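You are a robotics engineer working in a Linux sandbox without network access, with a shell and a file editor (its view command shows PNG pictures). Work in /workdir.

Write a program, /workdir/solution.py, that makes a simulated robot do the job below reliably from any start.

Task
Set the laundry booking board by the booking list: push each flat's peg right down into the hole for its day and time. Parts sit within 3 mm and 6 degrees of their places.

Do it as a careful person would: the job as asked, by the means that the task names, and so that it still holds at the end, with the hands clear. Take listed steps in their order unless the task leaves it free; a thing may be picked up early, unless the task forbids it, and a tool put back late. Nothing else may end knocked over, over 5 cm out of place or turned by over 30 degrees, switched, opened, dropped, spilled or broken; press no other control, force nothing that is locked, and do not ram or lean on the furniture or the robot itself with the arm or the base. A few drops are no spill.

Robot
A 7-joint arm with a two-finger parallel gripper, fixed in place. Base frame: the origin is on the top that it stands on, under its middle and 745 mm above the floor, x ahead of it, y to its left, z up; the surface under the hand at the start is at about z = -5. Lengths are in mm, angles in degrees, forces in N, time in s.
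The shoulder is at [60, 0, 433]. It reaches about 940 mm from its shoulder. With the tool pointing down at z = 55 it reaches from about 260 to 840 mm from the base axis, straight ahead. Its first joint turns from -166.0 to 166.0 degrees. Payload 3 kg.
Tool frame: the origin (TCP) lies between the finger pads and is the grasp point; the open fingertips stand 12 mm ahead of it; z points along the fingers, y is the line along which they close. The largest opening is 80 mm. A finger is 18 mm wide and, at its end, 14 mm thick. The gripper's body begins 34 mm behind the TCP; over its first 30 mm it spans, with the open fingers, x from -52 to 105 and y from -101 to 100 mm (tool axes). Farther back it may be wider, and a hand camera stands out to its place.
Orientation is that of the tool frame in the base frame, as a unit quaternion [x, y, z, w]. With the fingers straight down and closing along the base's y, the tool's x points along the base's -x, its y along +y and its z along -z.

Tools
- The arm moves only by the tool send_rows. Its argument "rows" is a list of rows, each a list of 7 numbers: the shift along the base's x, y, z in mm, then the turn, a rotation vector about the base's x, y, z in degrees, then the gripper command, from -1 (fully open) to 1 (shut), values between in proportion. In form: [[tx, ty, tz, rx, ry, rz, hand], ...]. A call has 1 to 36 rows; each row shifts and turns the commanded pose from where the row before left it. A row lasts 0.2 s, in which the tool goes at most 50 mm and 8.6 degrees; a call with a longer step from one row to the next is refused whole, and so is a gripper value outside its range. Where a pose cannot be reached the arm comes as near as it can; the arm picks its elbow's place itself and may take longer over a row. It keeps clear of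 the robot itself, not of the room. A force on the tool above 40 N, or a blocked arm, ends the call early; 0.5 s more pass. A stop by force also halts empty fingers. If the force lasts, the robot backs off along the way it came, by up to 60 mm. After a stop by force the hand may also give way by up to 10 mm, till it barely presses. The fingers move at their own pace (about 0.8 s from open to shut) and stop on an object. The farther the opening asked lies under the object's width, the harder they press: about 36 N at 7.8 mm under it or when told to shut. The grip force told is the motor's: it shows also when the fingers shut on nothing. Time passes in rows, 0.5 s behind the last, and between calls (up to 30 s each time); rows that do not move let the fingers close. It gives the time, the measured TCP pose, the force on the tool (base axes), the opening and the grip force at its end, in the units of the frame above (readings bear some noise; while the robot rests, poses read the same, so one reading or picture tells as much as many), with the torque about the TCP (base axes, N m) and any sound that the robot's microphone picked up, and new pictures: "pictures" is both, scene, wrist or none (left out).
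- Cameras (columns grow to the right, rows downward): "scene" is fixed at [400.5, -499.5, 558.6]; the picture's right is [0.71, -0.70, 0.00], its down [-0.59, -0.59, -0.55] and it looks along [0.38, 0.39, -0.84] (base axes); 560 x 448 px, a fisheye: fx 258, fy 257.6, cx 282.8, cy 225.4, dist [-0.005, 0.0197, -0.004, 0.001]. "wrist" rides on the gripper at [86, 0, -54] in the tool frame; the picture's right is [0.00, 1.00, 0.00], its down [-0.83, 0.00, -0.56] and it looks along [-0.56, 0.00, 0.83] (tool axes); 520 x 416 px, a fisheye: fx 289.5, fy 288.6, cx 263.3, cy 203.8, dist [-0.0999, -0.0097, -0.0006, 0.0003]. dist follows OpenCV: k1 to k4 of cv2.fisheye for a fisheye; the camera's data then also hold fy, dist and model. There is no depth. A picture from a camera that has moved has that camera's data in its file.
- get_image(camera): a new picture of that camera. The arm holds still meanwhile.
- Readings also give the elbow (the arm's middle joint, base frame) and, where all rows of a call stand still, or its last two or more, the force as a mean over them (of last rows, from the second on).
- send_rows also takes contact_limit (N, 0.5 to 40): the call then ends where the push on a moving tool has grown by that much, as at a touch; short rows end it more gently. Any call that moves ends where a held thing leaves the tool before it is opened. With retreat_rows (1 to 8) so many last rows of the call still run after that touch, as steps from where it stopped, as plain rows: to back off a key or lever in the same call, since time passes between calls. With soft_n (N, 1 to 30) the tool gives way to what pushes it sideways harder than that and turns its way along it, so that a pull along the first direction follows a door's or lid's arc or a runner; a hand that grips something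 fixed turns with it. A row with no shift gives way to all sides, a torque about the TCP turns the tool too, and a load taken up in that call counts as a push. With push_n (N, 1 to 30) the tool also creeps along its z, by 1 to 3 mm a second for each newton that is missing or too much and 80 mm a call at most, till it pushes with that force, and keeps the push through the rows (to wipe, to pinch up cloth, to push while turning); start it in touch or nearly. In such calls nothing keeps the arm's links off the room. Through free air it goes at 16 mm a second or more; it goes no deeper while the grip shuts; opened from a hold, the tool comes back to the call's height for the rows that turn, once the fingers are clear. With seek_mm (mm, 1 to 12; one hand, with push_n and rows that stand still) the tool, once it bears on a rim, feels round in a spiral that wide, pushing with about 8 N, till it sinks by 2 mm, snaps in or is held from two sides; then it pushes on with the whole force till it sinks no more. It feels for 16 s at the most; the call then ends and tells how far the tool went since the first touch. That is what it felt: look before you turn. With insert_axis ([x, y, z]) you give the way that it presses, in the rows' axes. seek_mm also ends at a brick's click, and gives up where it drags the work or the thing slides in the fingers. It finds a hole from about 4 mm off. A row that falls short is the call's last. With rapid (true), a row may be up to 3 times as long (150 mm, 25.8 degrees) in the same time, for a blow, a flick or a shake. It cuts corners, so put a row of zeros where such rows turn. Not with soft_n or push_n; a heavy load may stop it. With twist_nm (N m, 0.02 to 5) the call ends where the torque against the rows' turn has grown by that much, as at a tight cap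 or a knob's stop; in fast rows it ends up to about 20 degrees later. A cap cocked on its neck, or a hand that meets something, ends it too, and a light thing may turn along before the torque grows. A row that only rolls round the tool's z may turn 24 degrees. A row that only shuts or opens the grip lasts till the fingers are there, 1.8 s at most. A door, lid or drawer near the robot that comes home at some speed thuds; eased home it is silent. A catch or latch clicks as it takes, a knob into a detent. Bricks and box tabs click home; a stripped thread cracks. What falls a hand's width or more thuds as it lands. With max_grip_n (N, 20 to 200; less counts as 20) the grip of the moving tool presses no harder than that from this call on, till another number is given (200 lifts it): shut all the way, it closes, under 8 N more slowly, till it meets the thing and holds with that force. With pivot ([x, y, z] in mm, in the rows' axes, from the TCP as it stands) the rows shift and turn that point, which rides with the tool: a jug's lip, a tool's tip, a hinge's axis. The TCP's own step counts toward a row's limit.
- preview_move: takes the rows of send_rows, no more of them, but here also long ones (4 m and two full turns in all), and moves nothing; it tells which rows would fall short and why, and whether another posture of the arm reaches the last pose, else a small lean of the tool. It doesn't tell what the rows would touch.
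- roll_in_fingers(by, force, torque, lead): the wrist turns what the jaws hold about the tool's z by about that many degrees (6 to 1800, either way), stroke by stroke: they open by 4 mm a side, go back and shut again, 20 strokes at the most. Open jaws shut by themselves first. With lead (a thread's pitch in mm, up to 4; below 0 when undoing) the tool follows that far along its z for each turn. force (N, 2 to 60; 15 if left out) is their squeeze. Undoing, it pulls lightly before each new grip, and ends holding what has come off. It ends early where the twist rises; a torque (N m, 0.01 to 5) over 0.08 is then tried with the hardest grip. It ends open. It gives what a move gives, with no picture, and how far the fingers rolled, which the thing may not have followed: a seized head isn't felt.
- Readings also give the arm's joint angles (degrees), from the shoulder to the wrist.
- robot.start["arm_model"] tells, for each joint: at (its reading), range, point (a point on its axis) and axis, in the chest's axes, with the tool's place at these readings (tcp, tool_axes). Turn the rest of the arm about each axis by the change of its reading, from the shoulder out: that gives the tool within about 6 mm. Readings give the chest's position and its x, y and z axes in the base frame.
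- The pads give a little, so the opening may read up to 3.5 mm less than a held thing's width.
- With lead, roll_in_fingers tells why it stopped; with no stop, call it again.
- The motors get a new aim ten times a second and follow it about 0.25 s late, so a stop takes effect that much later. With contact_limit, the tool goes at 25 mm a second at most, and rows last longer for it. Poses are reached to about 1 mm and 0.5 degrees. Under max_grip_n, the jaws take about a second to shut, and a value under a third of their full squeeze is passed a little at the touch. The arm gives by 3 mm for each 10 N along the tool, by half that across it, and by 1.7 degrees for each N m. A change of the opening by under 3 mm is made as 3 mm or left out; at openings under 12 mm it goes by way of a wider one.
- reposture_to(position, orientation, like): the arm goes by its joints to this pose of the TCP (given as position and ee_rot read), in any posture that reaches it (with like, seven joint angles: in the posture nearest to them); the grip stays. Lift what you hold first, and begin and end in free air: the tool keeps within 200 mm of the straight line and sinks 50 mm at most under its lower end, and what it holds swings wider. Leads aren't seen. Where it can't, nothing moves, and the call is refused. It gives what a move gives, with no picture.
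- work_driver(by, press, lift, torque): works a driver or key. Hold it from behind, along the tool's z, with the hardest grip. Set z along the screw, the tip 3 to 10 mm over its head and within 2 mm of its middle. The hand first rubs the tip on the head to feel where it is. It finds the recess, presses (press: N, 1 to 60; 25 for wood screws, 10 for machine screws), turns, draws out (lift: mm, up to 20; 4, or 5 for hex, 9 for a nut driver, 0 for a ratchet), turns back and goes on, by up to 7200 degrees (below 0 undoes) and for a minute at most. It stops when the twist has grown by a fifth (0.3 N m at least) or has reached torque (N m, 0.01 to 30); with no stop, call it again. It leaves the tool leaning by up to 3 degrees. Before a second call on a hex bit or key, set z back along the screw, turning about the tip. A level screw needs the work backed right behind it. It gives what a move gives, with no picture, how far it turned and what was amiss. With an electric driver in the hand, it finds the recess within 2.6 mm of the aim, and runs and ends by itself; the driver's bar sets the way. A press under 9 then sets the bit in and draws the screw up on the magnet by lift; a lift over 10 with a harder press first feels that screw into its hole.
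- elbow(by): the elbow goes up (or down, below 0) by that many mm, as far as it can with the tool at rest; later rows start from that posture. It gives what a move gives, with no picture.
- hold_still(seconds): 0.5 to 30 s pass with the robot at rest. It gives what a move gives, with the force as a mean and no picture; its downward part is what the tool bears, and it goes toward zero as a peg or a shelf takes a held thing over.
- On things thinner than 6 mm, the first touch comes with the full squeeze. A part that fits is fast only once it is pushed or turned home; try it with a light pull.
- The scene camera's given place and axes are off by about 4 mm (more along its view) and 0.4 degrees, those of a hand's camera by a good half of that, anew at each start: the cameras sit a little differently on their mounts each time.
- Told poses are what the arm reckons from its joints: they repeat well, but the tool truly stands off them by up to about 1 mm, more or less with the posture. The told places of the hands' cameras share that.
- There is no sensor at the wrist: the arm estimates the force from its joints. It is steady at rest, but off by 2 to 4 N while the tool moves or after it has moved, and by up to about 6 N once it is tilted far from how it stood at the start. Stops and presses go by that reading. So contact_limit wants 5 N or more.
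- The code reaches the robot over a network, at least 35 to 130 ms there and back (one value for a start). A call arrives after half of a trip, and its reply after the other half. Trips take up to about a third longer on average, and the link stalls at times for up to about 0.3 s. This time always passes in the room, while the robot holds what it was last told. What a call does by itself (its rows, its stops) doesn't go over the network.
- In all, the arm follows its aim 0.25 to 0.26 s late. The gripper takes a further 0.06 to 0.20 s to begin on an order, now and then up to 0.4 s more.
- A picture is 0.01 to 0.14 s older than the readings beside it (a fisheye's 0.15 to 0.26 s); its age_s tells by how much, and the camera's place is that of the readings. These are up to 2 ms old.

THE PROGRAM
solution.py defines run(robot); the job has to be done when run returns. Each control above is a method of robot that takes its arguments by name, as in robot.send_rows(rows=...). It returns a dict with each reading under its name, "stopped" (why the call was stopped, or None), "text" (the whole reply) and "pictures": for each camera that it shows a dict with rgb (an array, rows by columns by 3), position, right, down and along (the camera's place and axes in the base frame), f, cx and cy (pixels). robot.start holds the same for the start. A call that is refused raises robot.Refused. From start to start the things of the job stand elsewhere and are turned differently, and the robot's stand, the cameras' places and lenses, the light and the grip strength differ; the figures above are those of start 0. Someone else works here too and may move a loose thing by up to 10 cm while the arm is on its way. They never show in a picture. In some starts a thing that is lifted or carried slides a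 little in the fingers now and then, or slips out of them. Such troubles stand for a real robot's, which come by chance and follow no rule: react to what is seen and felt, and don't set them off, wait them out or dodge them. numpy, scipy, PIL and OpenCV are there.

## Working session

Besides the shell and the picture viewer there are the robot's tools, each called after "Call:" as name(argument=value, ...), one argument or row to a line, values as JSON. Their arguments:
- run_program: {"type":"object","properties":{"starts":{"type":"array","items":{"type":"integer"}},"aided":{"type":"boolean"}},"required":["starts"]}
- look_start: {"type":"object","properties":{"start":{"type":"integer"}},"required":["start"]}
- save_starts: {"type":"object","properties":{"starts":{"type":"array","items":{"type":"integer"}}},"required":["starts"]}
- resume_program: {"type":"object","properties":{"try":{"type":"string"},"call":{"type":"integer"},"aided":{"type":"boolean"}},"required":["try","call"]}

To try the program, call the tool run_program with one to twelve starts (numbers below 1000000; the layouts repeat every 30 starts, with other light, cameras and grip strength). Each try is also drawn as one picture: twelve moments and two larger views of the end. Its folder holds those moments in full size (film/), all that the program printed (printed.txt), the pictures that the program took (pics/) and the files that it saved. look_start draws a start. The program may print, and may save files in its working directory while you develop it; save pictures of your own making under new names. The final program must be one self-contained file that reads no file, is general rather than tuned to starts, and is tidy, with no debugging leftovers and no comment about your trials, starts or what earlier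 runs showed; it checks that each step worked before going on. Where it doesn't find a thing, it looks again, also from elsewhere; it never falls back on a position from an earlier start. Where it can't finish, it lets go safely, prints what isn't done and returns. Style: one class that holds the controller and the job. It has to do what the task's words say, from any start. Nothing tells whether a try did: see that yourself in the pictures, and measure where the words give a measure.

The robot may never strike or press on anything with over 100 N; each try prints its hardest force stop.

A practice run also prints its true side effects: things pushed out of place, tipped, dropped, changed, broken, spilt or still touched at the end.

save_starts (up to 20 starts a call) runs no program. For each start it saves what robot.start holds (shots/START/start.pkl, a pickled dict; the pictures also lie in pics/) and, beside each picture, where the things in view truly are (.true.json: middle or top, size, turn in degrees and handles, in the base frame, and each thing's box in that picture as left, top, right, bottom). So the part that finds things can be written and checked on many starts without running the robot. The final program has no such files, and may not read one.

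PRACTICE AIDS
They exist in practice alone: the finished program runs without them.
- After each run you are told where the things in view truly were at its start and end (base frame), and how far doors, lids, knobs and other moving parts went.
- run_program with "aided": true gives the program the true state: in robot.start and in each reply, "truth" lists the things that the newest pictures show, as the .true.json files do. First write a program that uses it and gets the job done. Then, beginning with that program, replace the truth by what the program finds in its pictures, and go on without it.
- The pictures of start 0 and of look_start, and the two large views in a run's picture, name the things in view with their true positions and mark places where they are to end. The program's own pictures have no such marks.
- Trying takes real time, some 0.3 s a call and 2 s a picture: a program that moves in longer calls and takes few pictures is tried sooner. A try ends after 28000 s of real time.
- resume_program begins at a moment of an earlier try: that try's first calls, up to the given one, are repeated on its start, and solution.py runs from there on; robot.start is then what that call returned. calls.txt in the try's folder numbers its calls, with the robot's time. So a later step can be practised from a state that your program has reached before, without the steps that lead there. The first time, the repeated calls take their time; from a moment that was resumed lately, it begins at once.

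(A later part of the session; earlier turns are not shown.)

View /workdir/v/scene_0.png

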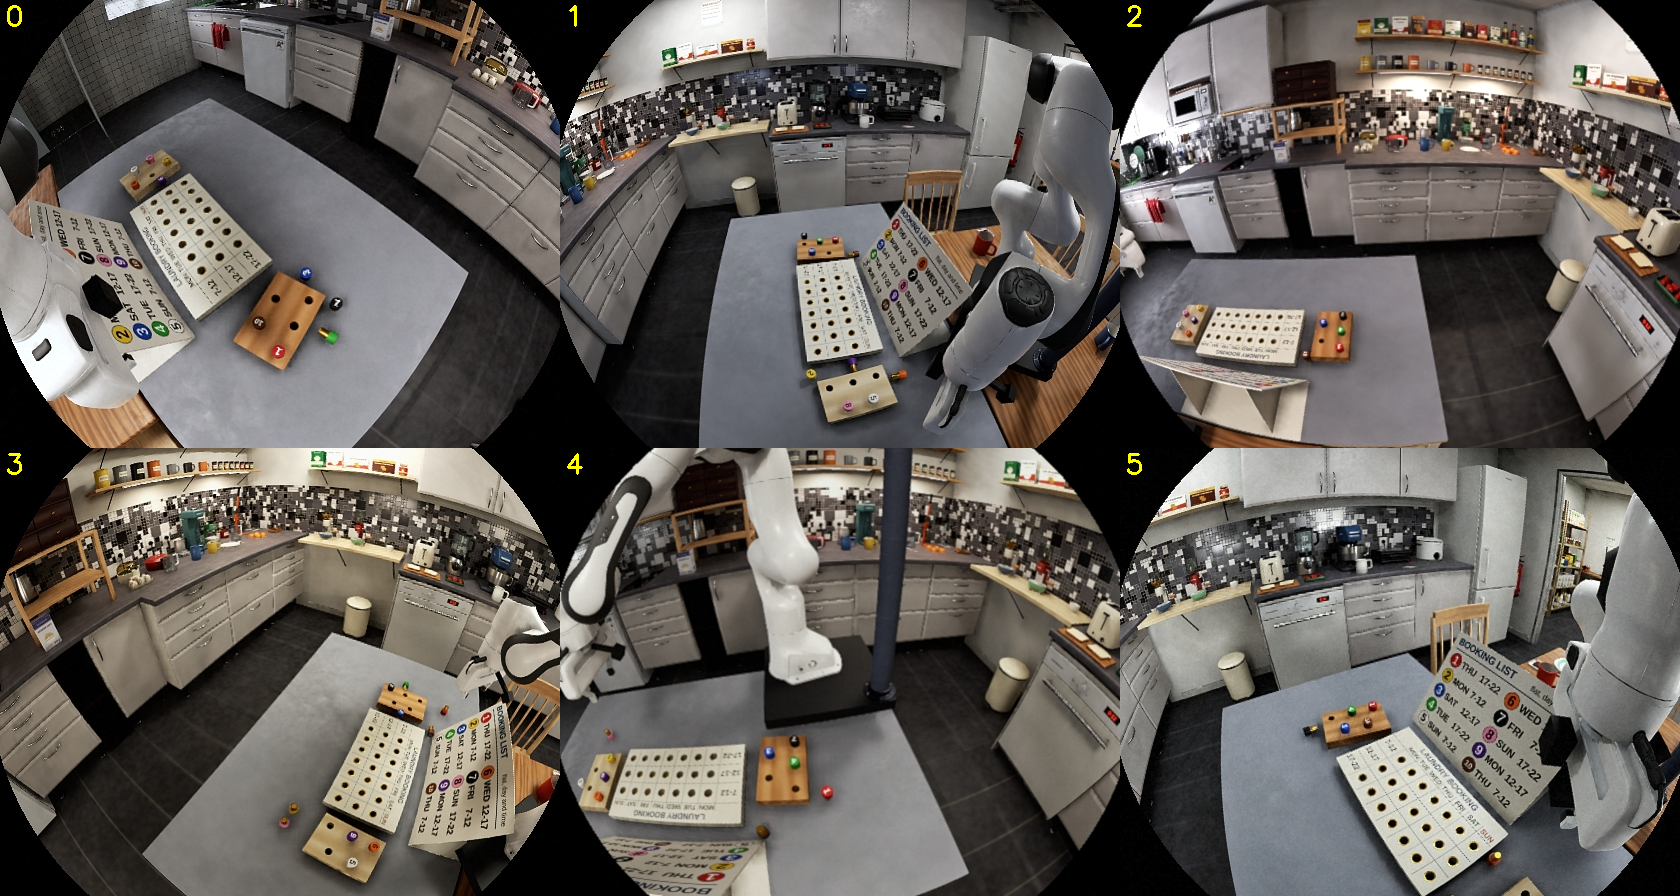

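View /workdir/v/wrist_0.png

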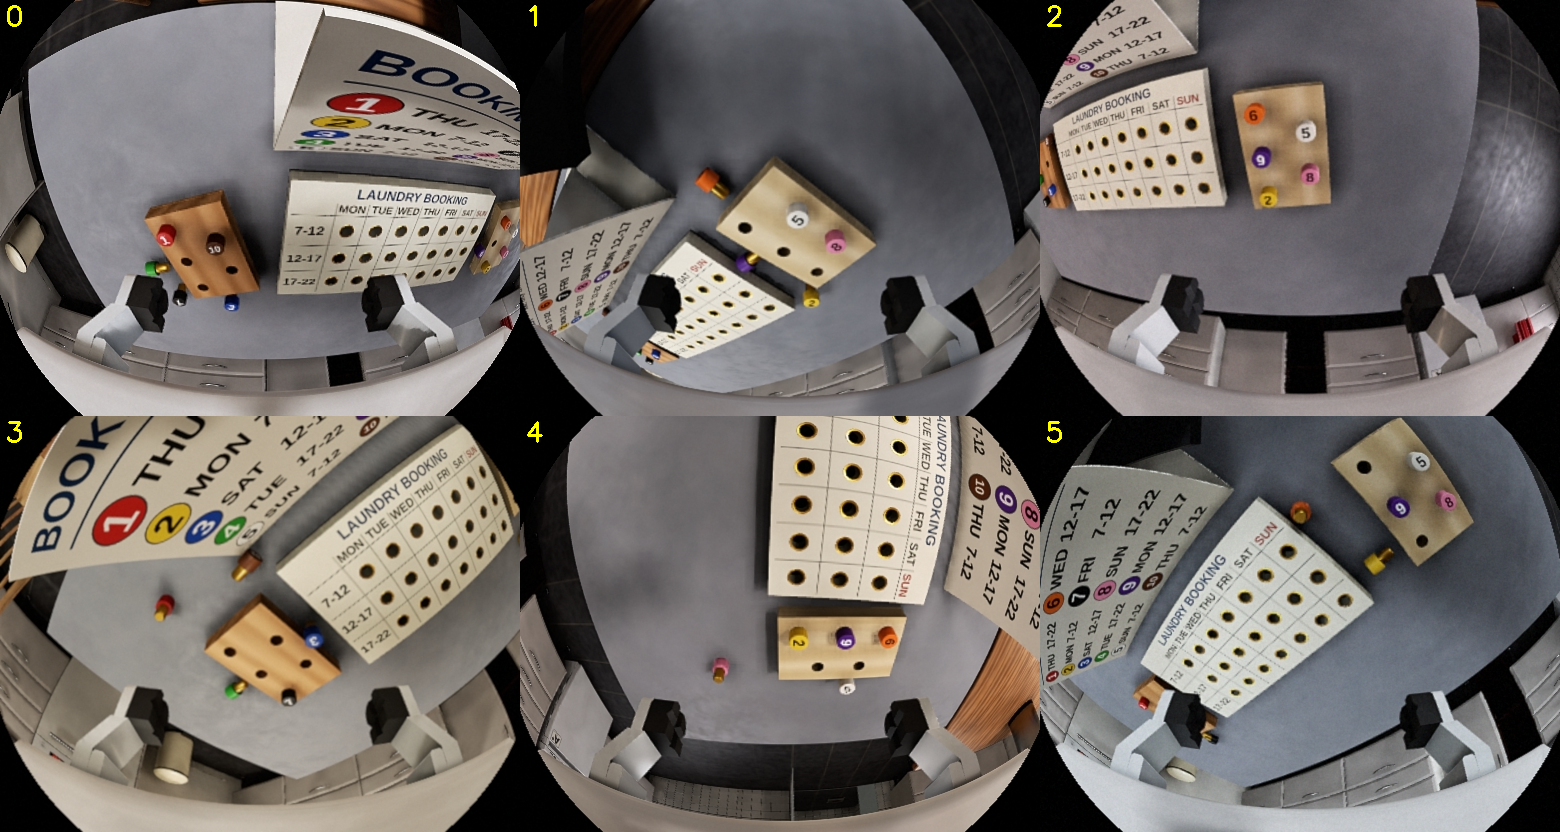

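View /workdir/v/scene_6.png

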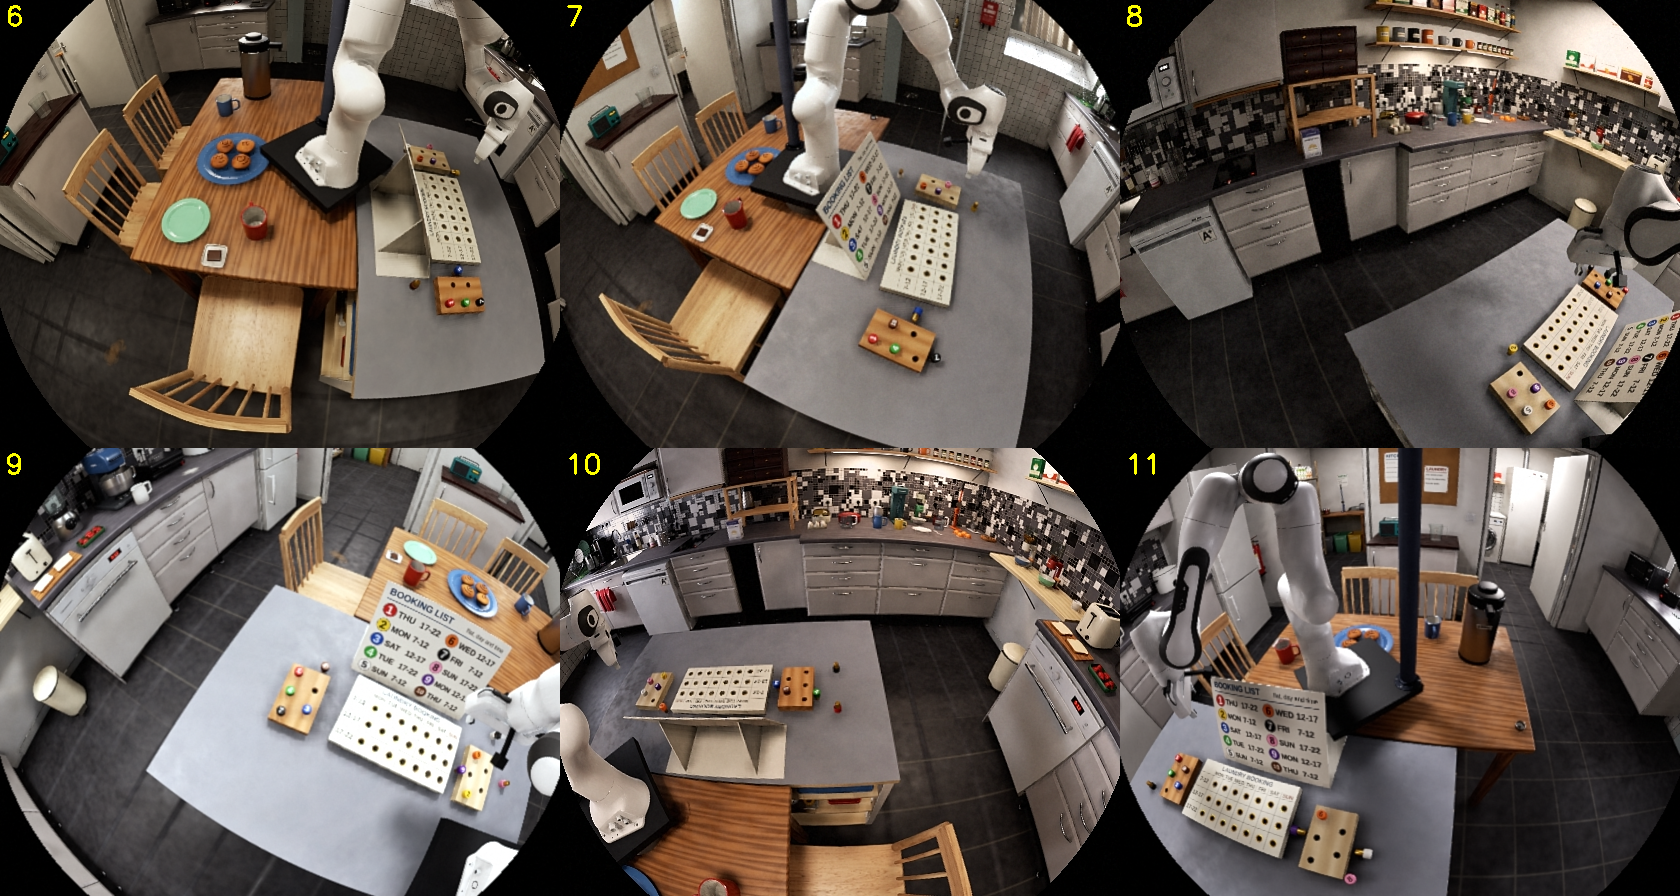

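View /workdir/v/scene_12.png

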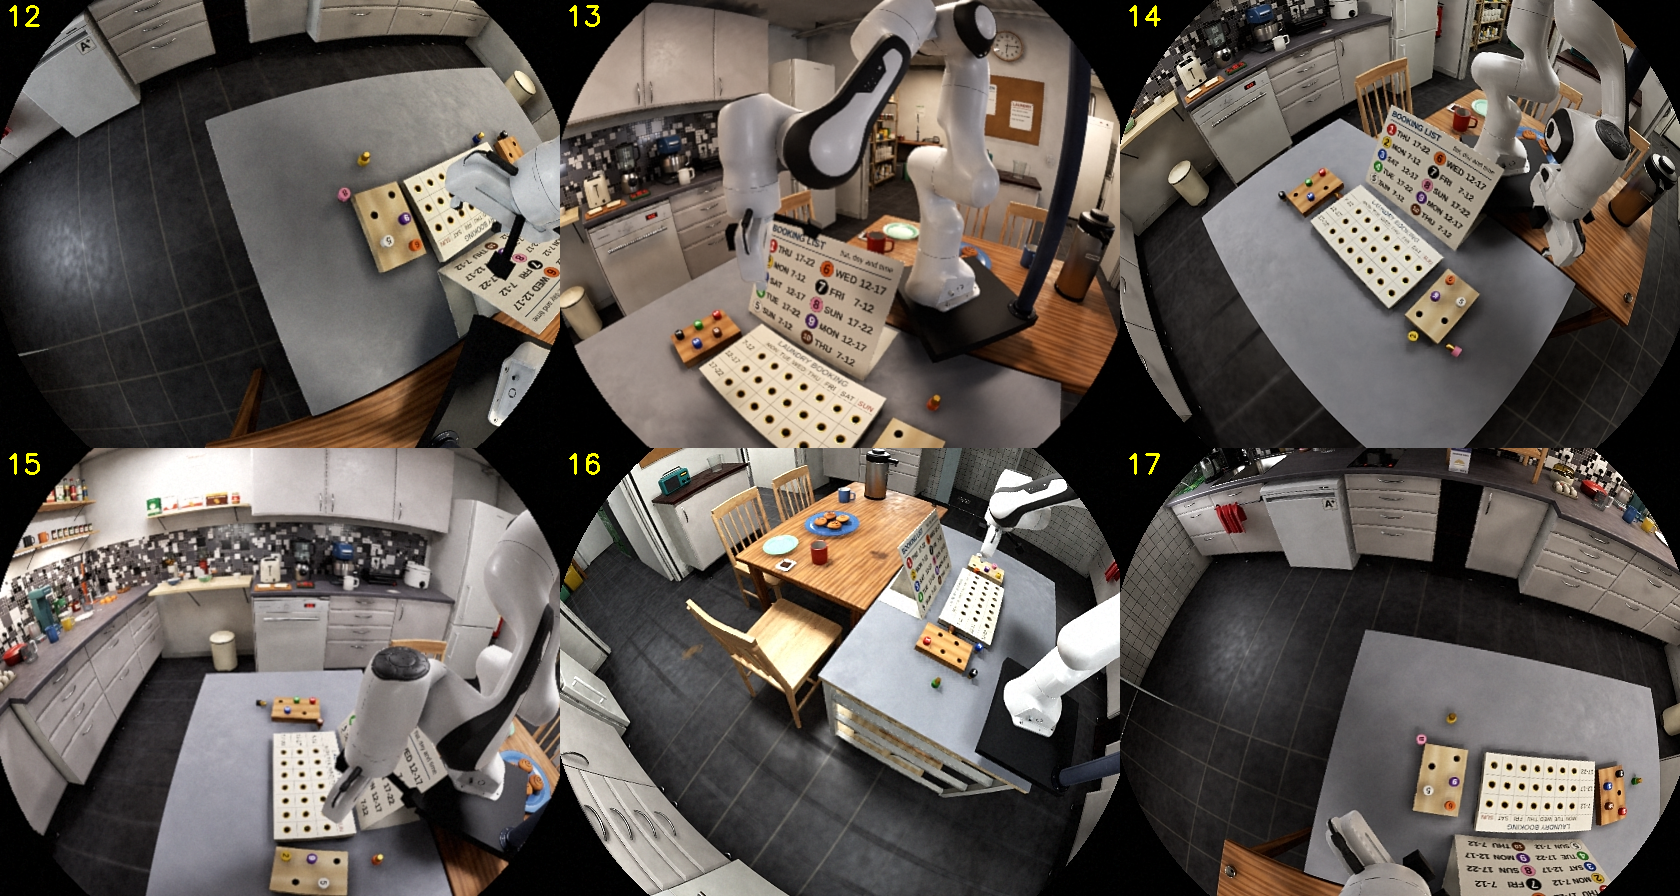

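View /workdir/v/scene_18.png

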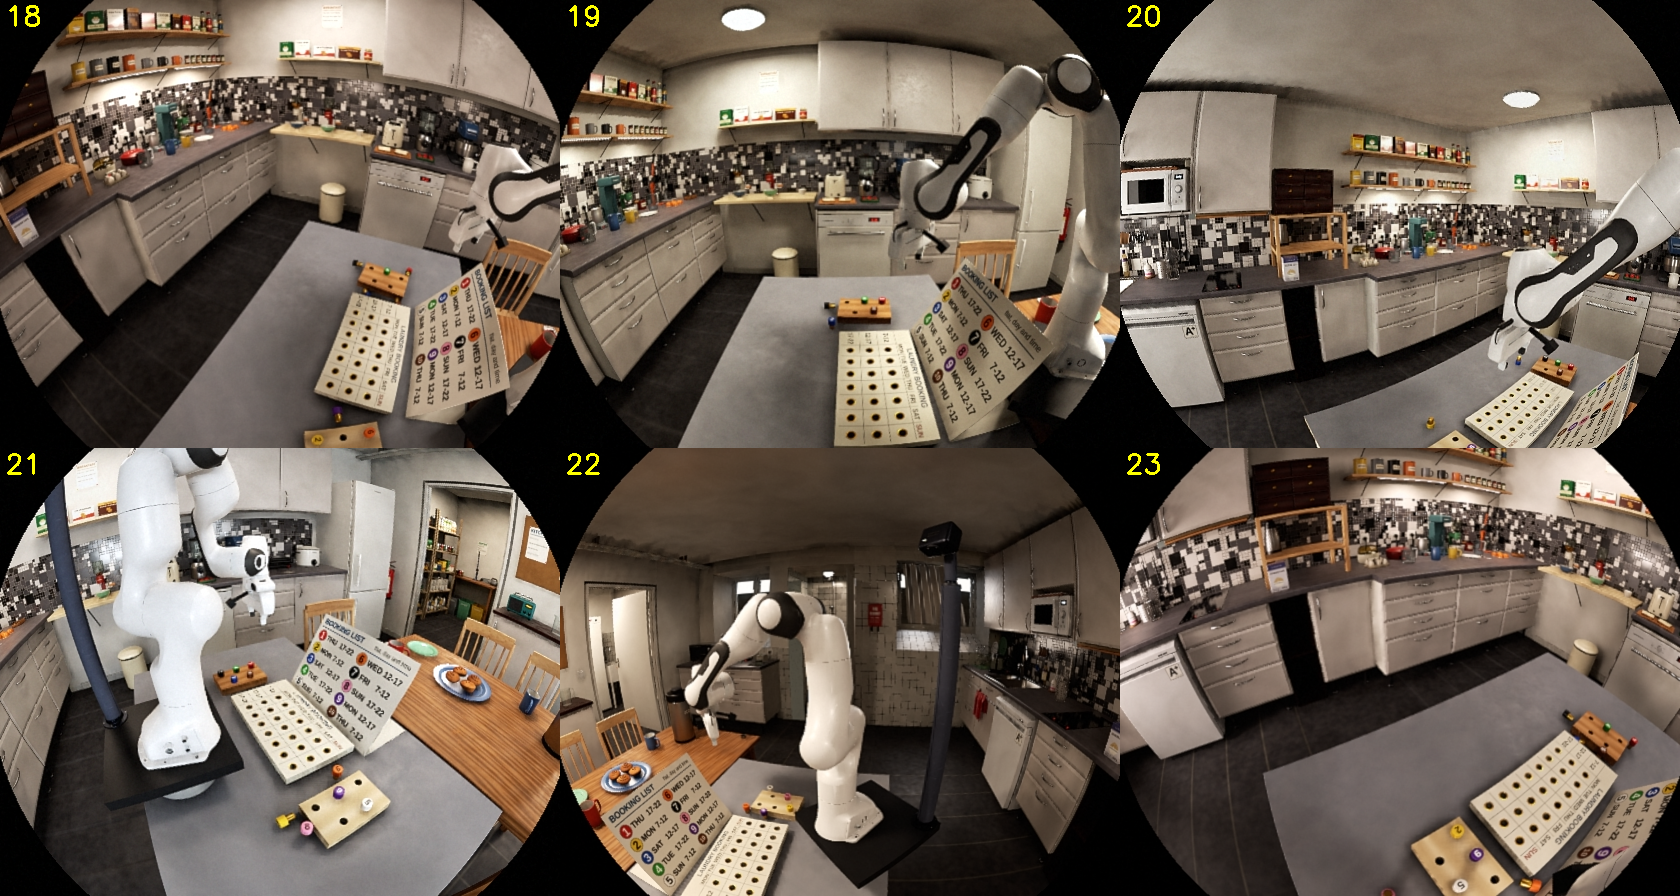

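View /workdir/v/scene_24.png

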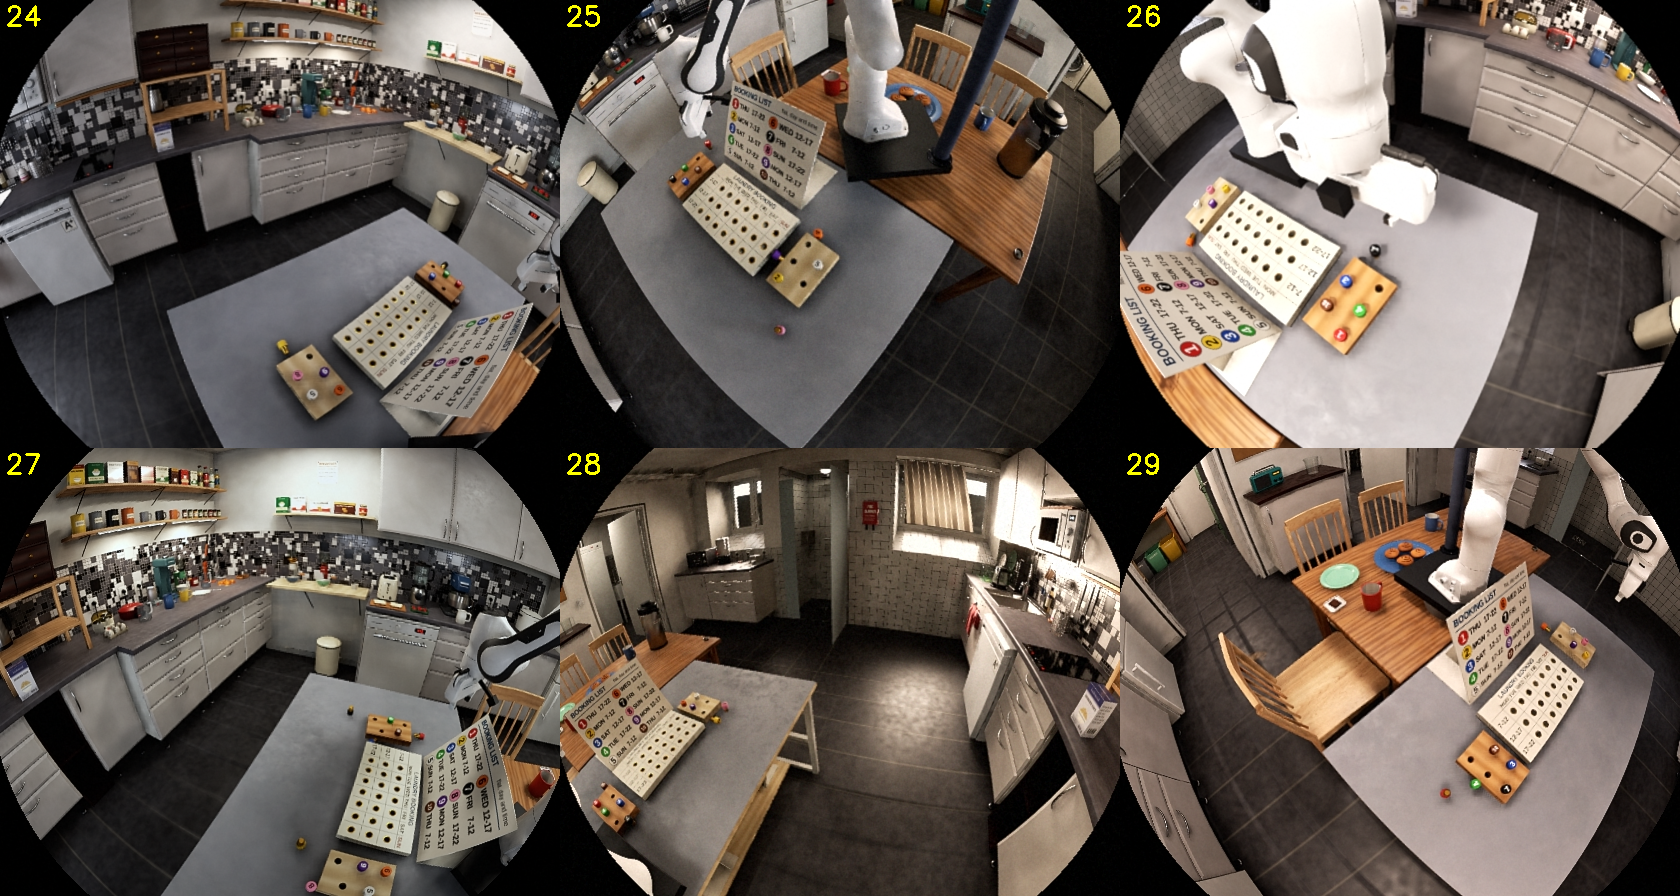

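```bash
cd /workdir; pip list 2>/dev/null | head -40; free -g | head -2; cat > base.py <<'E'
import numpy as np, pickle, json
from scipy.spatial.transform import Rotation as Rot
def tool_R(yaw, tilt=0.0):
    """yaw: direction of tool x (deg); tilt>0: z swings toward +x side (camera up)"""
    c,s=np.cos(np.radians(yaw)),np.sin(np.radians(yaw))
    f=np.array([c,s,0.]);u=np.array([0,0,1.]);t=np.radians(tilt)
    z=np.sin(t)*f-np.cos(t)*u; x=np.cos(t)*f+np.sin(t)*u
    return np.column_stack([x,np.cross(z,x),z])
class B:
    def __init__(s,robot):
        s.r=robot; s.last=robot.start; s.hand=-1; s.n=0; s.log=[]
    @property
    def p(s): return np.array(s.last['position'],float)
    @property
    def R(s): return Rot.from_quat(s.last['ee_rot']).as_matrix()
    def rows(s,p,R=None,hand=None,step=40,dstep=8,turn=None):
        if hand is not None: s.hand=hand
        d=np.array(p,float)-s.p
        rv=np.zeros(3) if R is None else Rot.from_matrix(R@s.R.T).as_rotvec(degrees=True)
        if turn is not None: rv=np.array(turn,float)
        n=int(max(1,np.ceil(np.linalg.norm(d)/step),np.ceil(np.linalg.norm(rv)/dstep)))
        return [[*(d/n),*(rv/n),s.hand] for _ in range(n)]
    def go(s,p,R=None,hand=None,step=40,dstep=8,turn=None,**kw):
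        rows=s.rows(p,R,hand,step,dstep,turn)
        for i in range(0,len(rows),36):
            s.last=s.r.send_rows(rows=[[float(v) for v in r] for r in rows[i:i+36]],**kw)
            if s.last['stopped']: print('STOP',s.last['stopped']); break
        return s.last
    def grip(s,h,**kw):
        s.hand=h
        s.last=s.r.send_rows(rows=[[0,0,0,0,0,0,h]],**kw); return s.last
    def snap(s,cam='wrist',tag=''):
        o=s.r.get_image(camera=cam)
        pic=o['pictures'][cam]
        s.log.append(dict(tag=tag,pic=pic,truth=o.get('truth'),p=s.p,R=s.R,q=s.last['joint angles'] if 'joint angles' in s.last else None,width=s.last['width']))
        return o
    def save(s,name='log.pkl'):
        pickle.dump(s.log,open(name,'wb'))
E
cat > e1.py <<'E'
def run(robot):
    b=B(robot)
    print(robot.start.keys())
    T={t['name']:t for t in robot.start['truth']}
    print(T['booking board'])
    o=b.go([300,-400,300]); print(o.keys()); print(o['text'])
    o=b.go([480,-450,130],tool_R(180)); print(o['text']); o=b.snap(); print(o.keys(), o['text'])
    b.go([531,-506,70],tool_R(180)); b.snap()
    b.go([531,-506,60],tool_R(101,0)); b.snap()
    b.go([590,-474,75],tool_R(180)); b.snap()
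    b.go([431,-459,85],tool_R(180)); b.snap()
    b.go([431,-459,200],tool_R(90,0)); b.snap(); b.snap('scene')
    b.go([500,-400,250],tool_R(0,0)); b.snap(); b.snap('scene')
    o=b.go([480,-100,250],tool_R(0,20)); b.snap(); print(o['text'])
    b.go([520,-100,250],tool_R(0,0)); b.snap()
    b.go([520,-100,250],tool_R(0,-20)); b.snap()
    b.go([480,-100,80],tool_R(0,20)); b.snap()
    b.go([480,-100,200],tool_R(0,0))
    b.go([480,180,150],tool_R(0,20)); b.snap()
    b.save()
E
cat base.py e1.py > solution.py
```

```text
               total        used        free      shared  buff/cache   available
Mem:               3           0           3           0           0           3
```

Call:
run_program(
  starts=[0],
  aided=true,
)

```text
start 0: the program ran to its end; ended at 28 s after 28 calls; force stops 0; side effects: none; picture: runs/004_start0/film.png
truly, at the start (base frame, mm): booking board middle [466.0, -100.0, 11.0], turned 88.0 degrees; red booking peg middle [431.0, -459.0, 24.0], turned 105.0 degrees; yellow booking peg middle [555.0, 192.0, 24.0], turned 95.0 degrees; blue booking peg middle [596.0, -379.0, 16.0], turned 68.0 degrees; green booking peg middle [531.0, -506.0, 8.0], turned 11.0 degrees; white booking peg middle [451.0, 247.0, 24.0], turned 95.0 degrees; orange booking peg middle [425.0, 181.0, 24.0], turned 95.0 degrees; black booking peg middle [590.0, -474.0, 16.0], turned -66.0 degrees; pink booking peg middle [517.0, 253.0, 24.0], turned 95.0 degrees; purple booking peg middle [502.0, 131.0, 16.0], turned -95.0 degrees; brown booking peg middle [445.0, -389.0, 24.0], turned 105.0 degrees; booking list middle [225.0, -100.0, 128.0], turned 90.0 degrees; brown peg block middle [485.0, -411.0, 10.0], turned 105.0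 degrees
truly, at the end (base frame, mm): booking board middle [466.0, -100.0, 11.0], turned 88.0 degrees; red booking peg middle [431.0, -459.0, 24.0], turned 105.0 degrees; yellow booking peg middle [555.0, 192.0, 24.0], turned 95.0 degrees; blue booking peg middle [596.0, -379.0, 16.0], turned 68.0 degrees; green booking peg middle [531.0, -506.0, 8.0], turned 11.0 degrees; white booking peg middle [451.0, 247.0, 24.0], turned 95.0 degrees; orange booking peg middle [425.0, 181.0, 24.0], turned 95.0 degrees; black booking peg middle [590.0, -474.0, 16.0], turned -66.0 degrees; pink booking peg middle [517.0, 253.0, 24.0], turned 95.0 degrees; purple booking peg middle [502.0, 131.0, 16.0], turned -95.0 degrees; brown booking peg middle [445.0, -389.0, 24.0], turned 105.0 degrees; booking list middle [225.0, -100.0, 128.0], turned 90.0 degrees; beige peg block middle [487.0, 218.0, 10.0], turned 95.0 degrees; brown peg block middle [485.0, -411.0, 10.0], turned 105.0 degrees
dict_keys(['stopped', 'text', 'time_s', 'position', 'ee_rot', 'ft_force', 'torque', 'width', 'grip_force', 'joint angles', 'elbow', 'chest position', 'chest axes', 'truth', 'pictures', 'arm_model'])
{'name': 'booking board', 'centre': [466.0, -100.0, 11.0], 'size': [390.0, 220.0, 32.0], 'yaw': 88.0, 'tilt': 0, 'foot_top_z': [-5.0, 27.0]}
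dict_keys(['stopped', 'text', 'time_s', 'position', 'ee_rot', 'ft_force', 'torque', 'width', 'grip_force', 'joint angles', 'elbow', "joints allow a turn about the tool's z of", 'chest position', 'chest axes', 'truth', 'pictures'])
time_s: 1.2
position: [300.3, -400.5, 299.9]
ee_rot: [0.001, 1.0, 0.002, 0.0]
ft_force: [1.2, 0.4, -1.3]
torque: [-0.07, 0.15, -0.01]
width: 80.0
grip_force: 0.1
joint angles: [-57.3, -1.9, -1.8, 142.5, 0.0, 39.5, -58.9]
elbow: [97.0, -61.8, 752.0]
joints allow a turn about the tool's z of: [170.0, -150.0]
chest position: [0.0, -0.0, 433.1]
chest axes: [[1.0, 0.0, 0.0], [0.0, 1.0, 0.0], [0.0, 0.0, 1.0]]
time_s: 3.2
position: [480.3, -449.4, 129.8]
ee_rot: [0.001, 1.0, 0.001, -0.001]
ft_force: [-0.9, -0.8, -2.2]
torque: [-0.03, -0.12, -0.07]
width: 80.0
grip_force: 0.0
joint angles: [-47.7, 39.0, 0.7, 110.7, -0.9, 30.5, -46.2]
elbow: [238.2, -193.9, 627.0]
joints allow a turn about the tool's z of: [200.0, -190.0]
chest position: [0.0, -0.0, 433.1]
chest axes: [[1.0, 0.0, 0.0], [0.0, 1.0, 0.0], [0.0, 0.0, 1.0]]
dict_keys(['stopped', 'text', 'taken', 'truth', 'pictures']) taken
time_s: 21.1
position: [479.9, -100.4, 249.6]
ee_rot: [0.985, -0.001, 0.171, 0.002]
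ft_force: [-1.7, 0.0, -2.4]
torque: [-0.03, -0.17, -0.11]
width: 80.0
grip_force: 0.0
joint angles: [84.0, 10.7, -87.3, 155.1, 68.6, 11.7, 112.5]
elbow: [147.9, 53.9, 743.1]
joints allow a turn about the tool's z of: [10.0, -330.0]
chest position: [0.0, -0.0, 433.1]
chest axes: [[1.0, 0.0001, 0.0], [-0.0001, 1.0, 0.0], [0.0, 0.0, 1.0]]
```

```bash
cd /workdir; ls -R runs/004_start0 | head -60; cat runs/004_start0/calls.txt | head -8; cat > show.py <<'E'
import sys,pickle,cv2,numpy as np
def sheet(ims,cols,name,scale=1):
    ims=[cv2.resize(i,None,fx=scale,fy=scale,interpolation=cv2.INTER_CUBIC) if scale!=1 else i for i in ims]
    h=max(i.shape[0] for i in ims);w=max(i.shape[1] for i in ims)
    rows=(len(ims)+cols-1)//cols
    S=np.zeros((rows*h,cols*w,3),np.uint8)
    for k,i in enumerate(ims):
        S[k//cols*h:k//cols*h+i.shape[0],k%cols*w:k%cols*w+i.shape[1]]=i if i.ndim==3 else i[...,None]
    cv2.imwrite(name,S[:,:,::-1])
if __name__=='__main__':
    L=pickle.load(open(sys.argv[1],'rb'))
    idx=eval(sys.argv[2]) if len(sys.argv)>2 else range(len(L))
    cols=int(sys.argv[3]) if len(sys.argv)>3 else 3
    ims=[]
    for i in idx:
        im=L[i]['pic']['rgb'].copy(); cv2.putText(im,f"{i} {L[i].get('tag','')}",(5,20),0,0.6,(255,255,0),2); ims.append(im)
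    sheet(ims,cols,'v/s.png',float(sys.argv[4]) if len(sys.argv)>4 else 1)
E
python3 show.py runs/004_start0/log.pkl "[0,1,2,3,4,6,7,8,9,11,12,13]" 4
```

```text
runs/004_start0:
calls.txt
film
film.png
log.pkl
pics
printed.txt
solution.py

runs/004_start0/film:
00_0s.png
01_8s.png
02_8s.png
03_15s.png
04_15s.png
05_16s.png
06_16s.png
07_19s.png
08_19s.png
09_24s.png
10_24s.png
11_28s.png

runs/004_start0/pics:
000_scene.json
000_scene.png
000_wrist.json
000_wrist.png
003_wrist.json
003_wrist.png
005_wrist.json
005_wrist.png
008_wrist.json
008_wrist.png
010_wrist.json
010_wrist.png
012_wrist.json
012_wrist.png
015_wrist.json
015_wrist.png
016_scene.json
016_scene.png
018_wrist.json
018_wrist.png
019_scene.json
019_scene.png
021_wrist.json
021_wrist.png
023_wrist.json
023_wrist.png
026_wrist.json
026_wrist.png
028_wrist.json
028_wrist.png
031_wrist.json
031_wrist.png
1 1.2 s send_rows
2 3.2 s send_rows
3 3.3 s get_image
4 4.7 s send_rows
5 5.0 s get_image
6 7.6 s send_rows
7 7.7 s get_image
8 10.3 s send_rows
```

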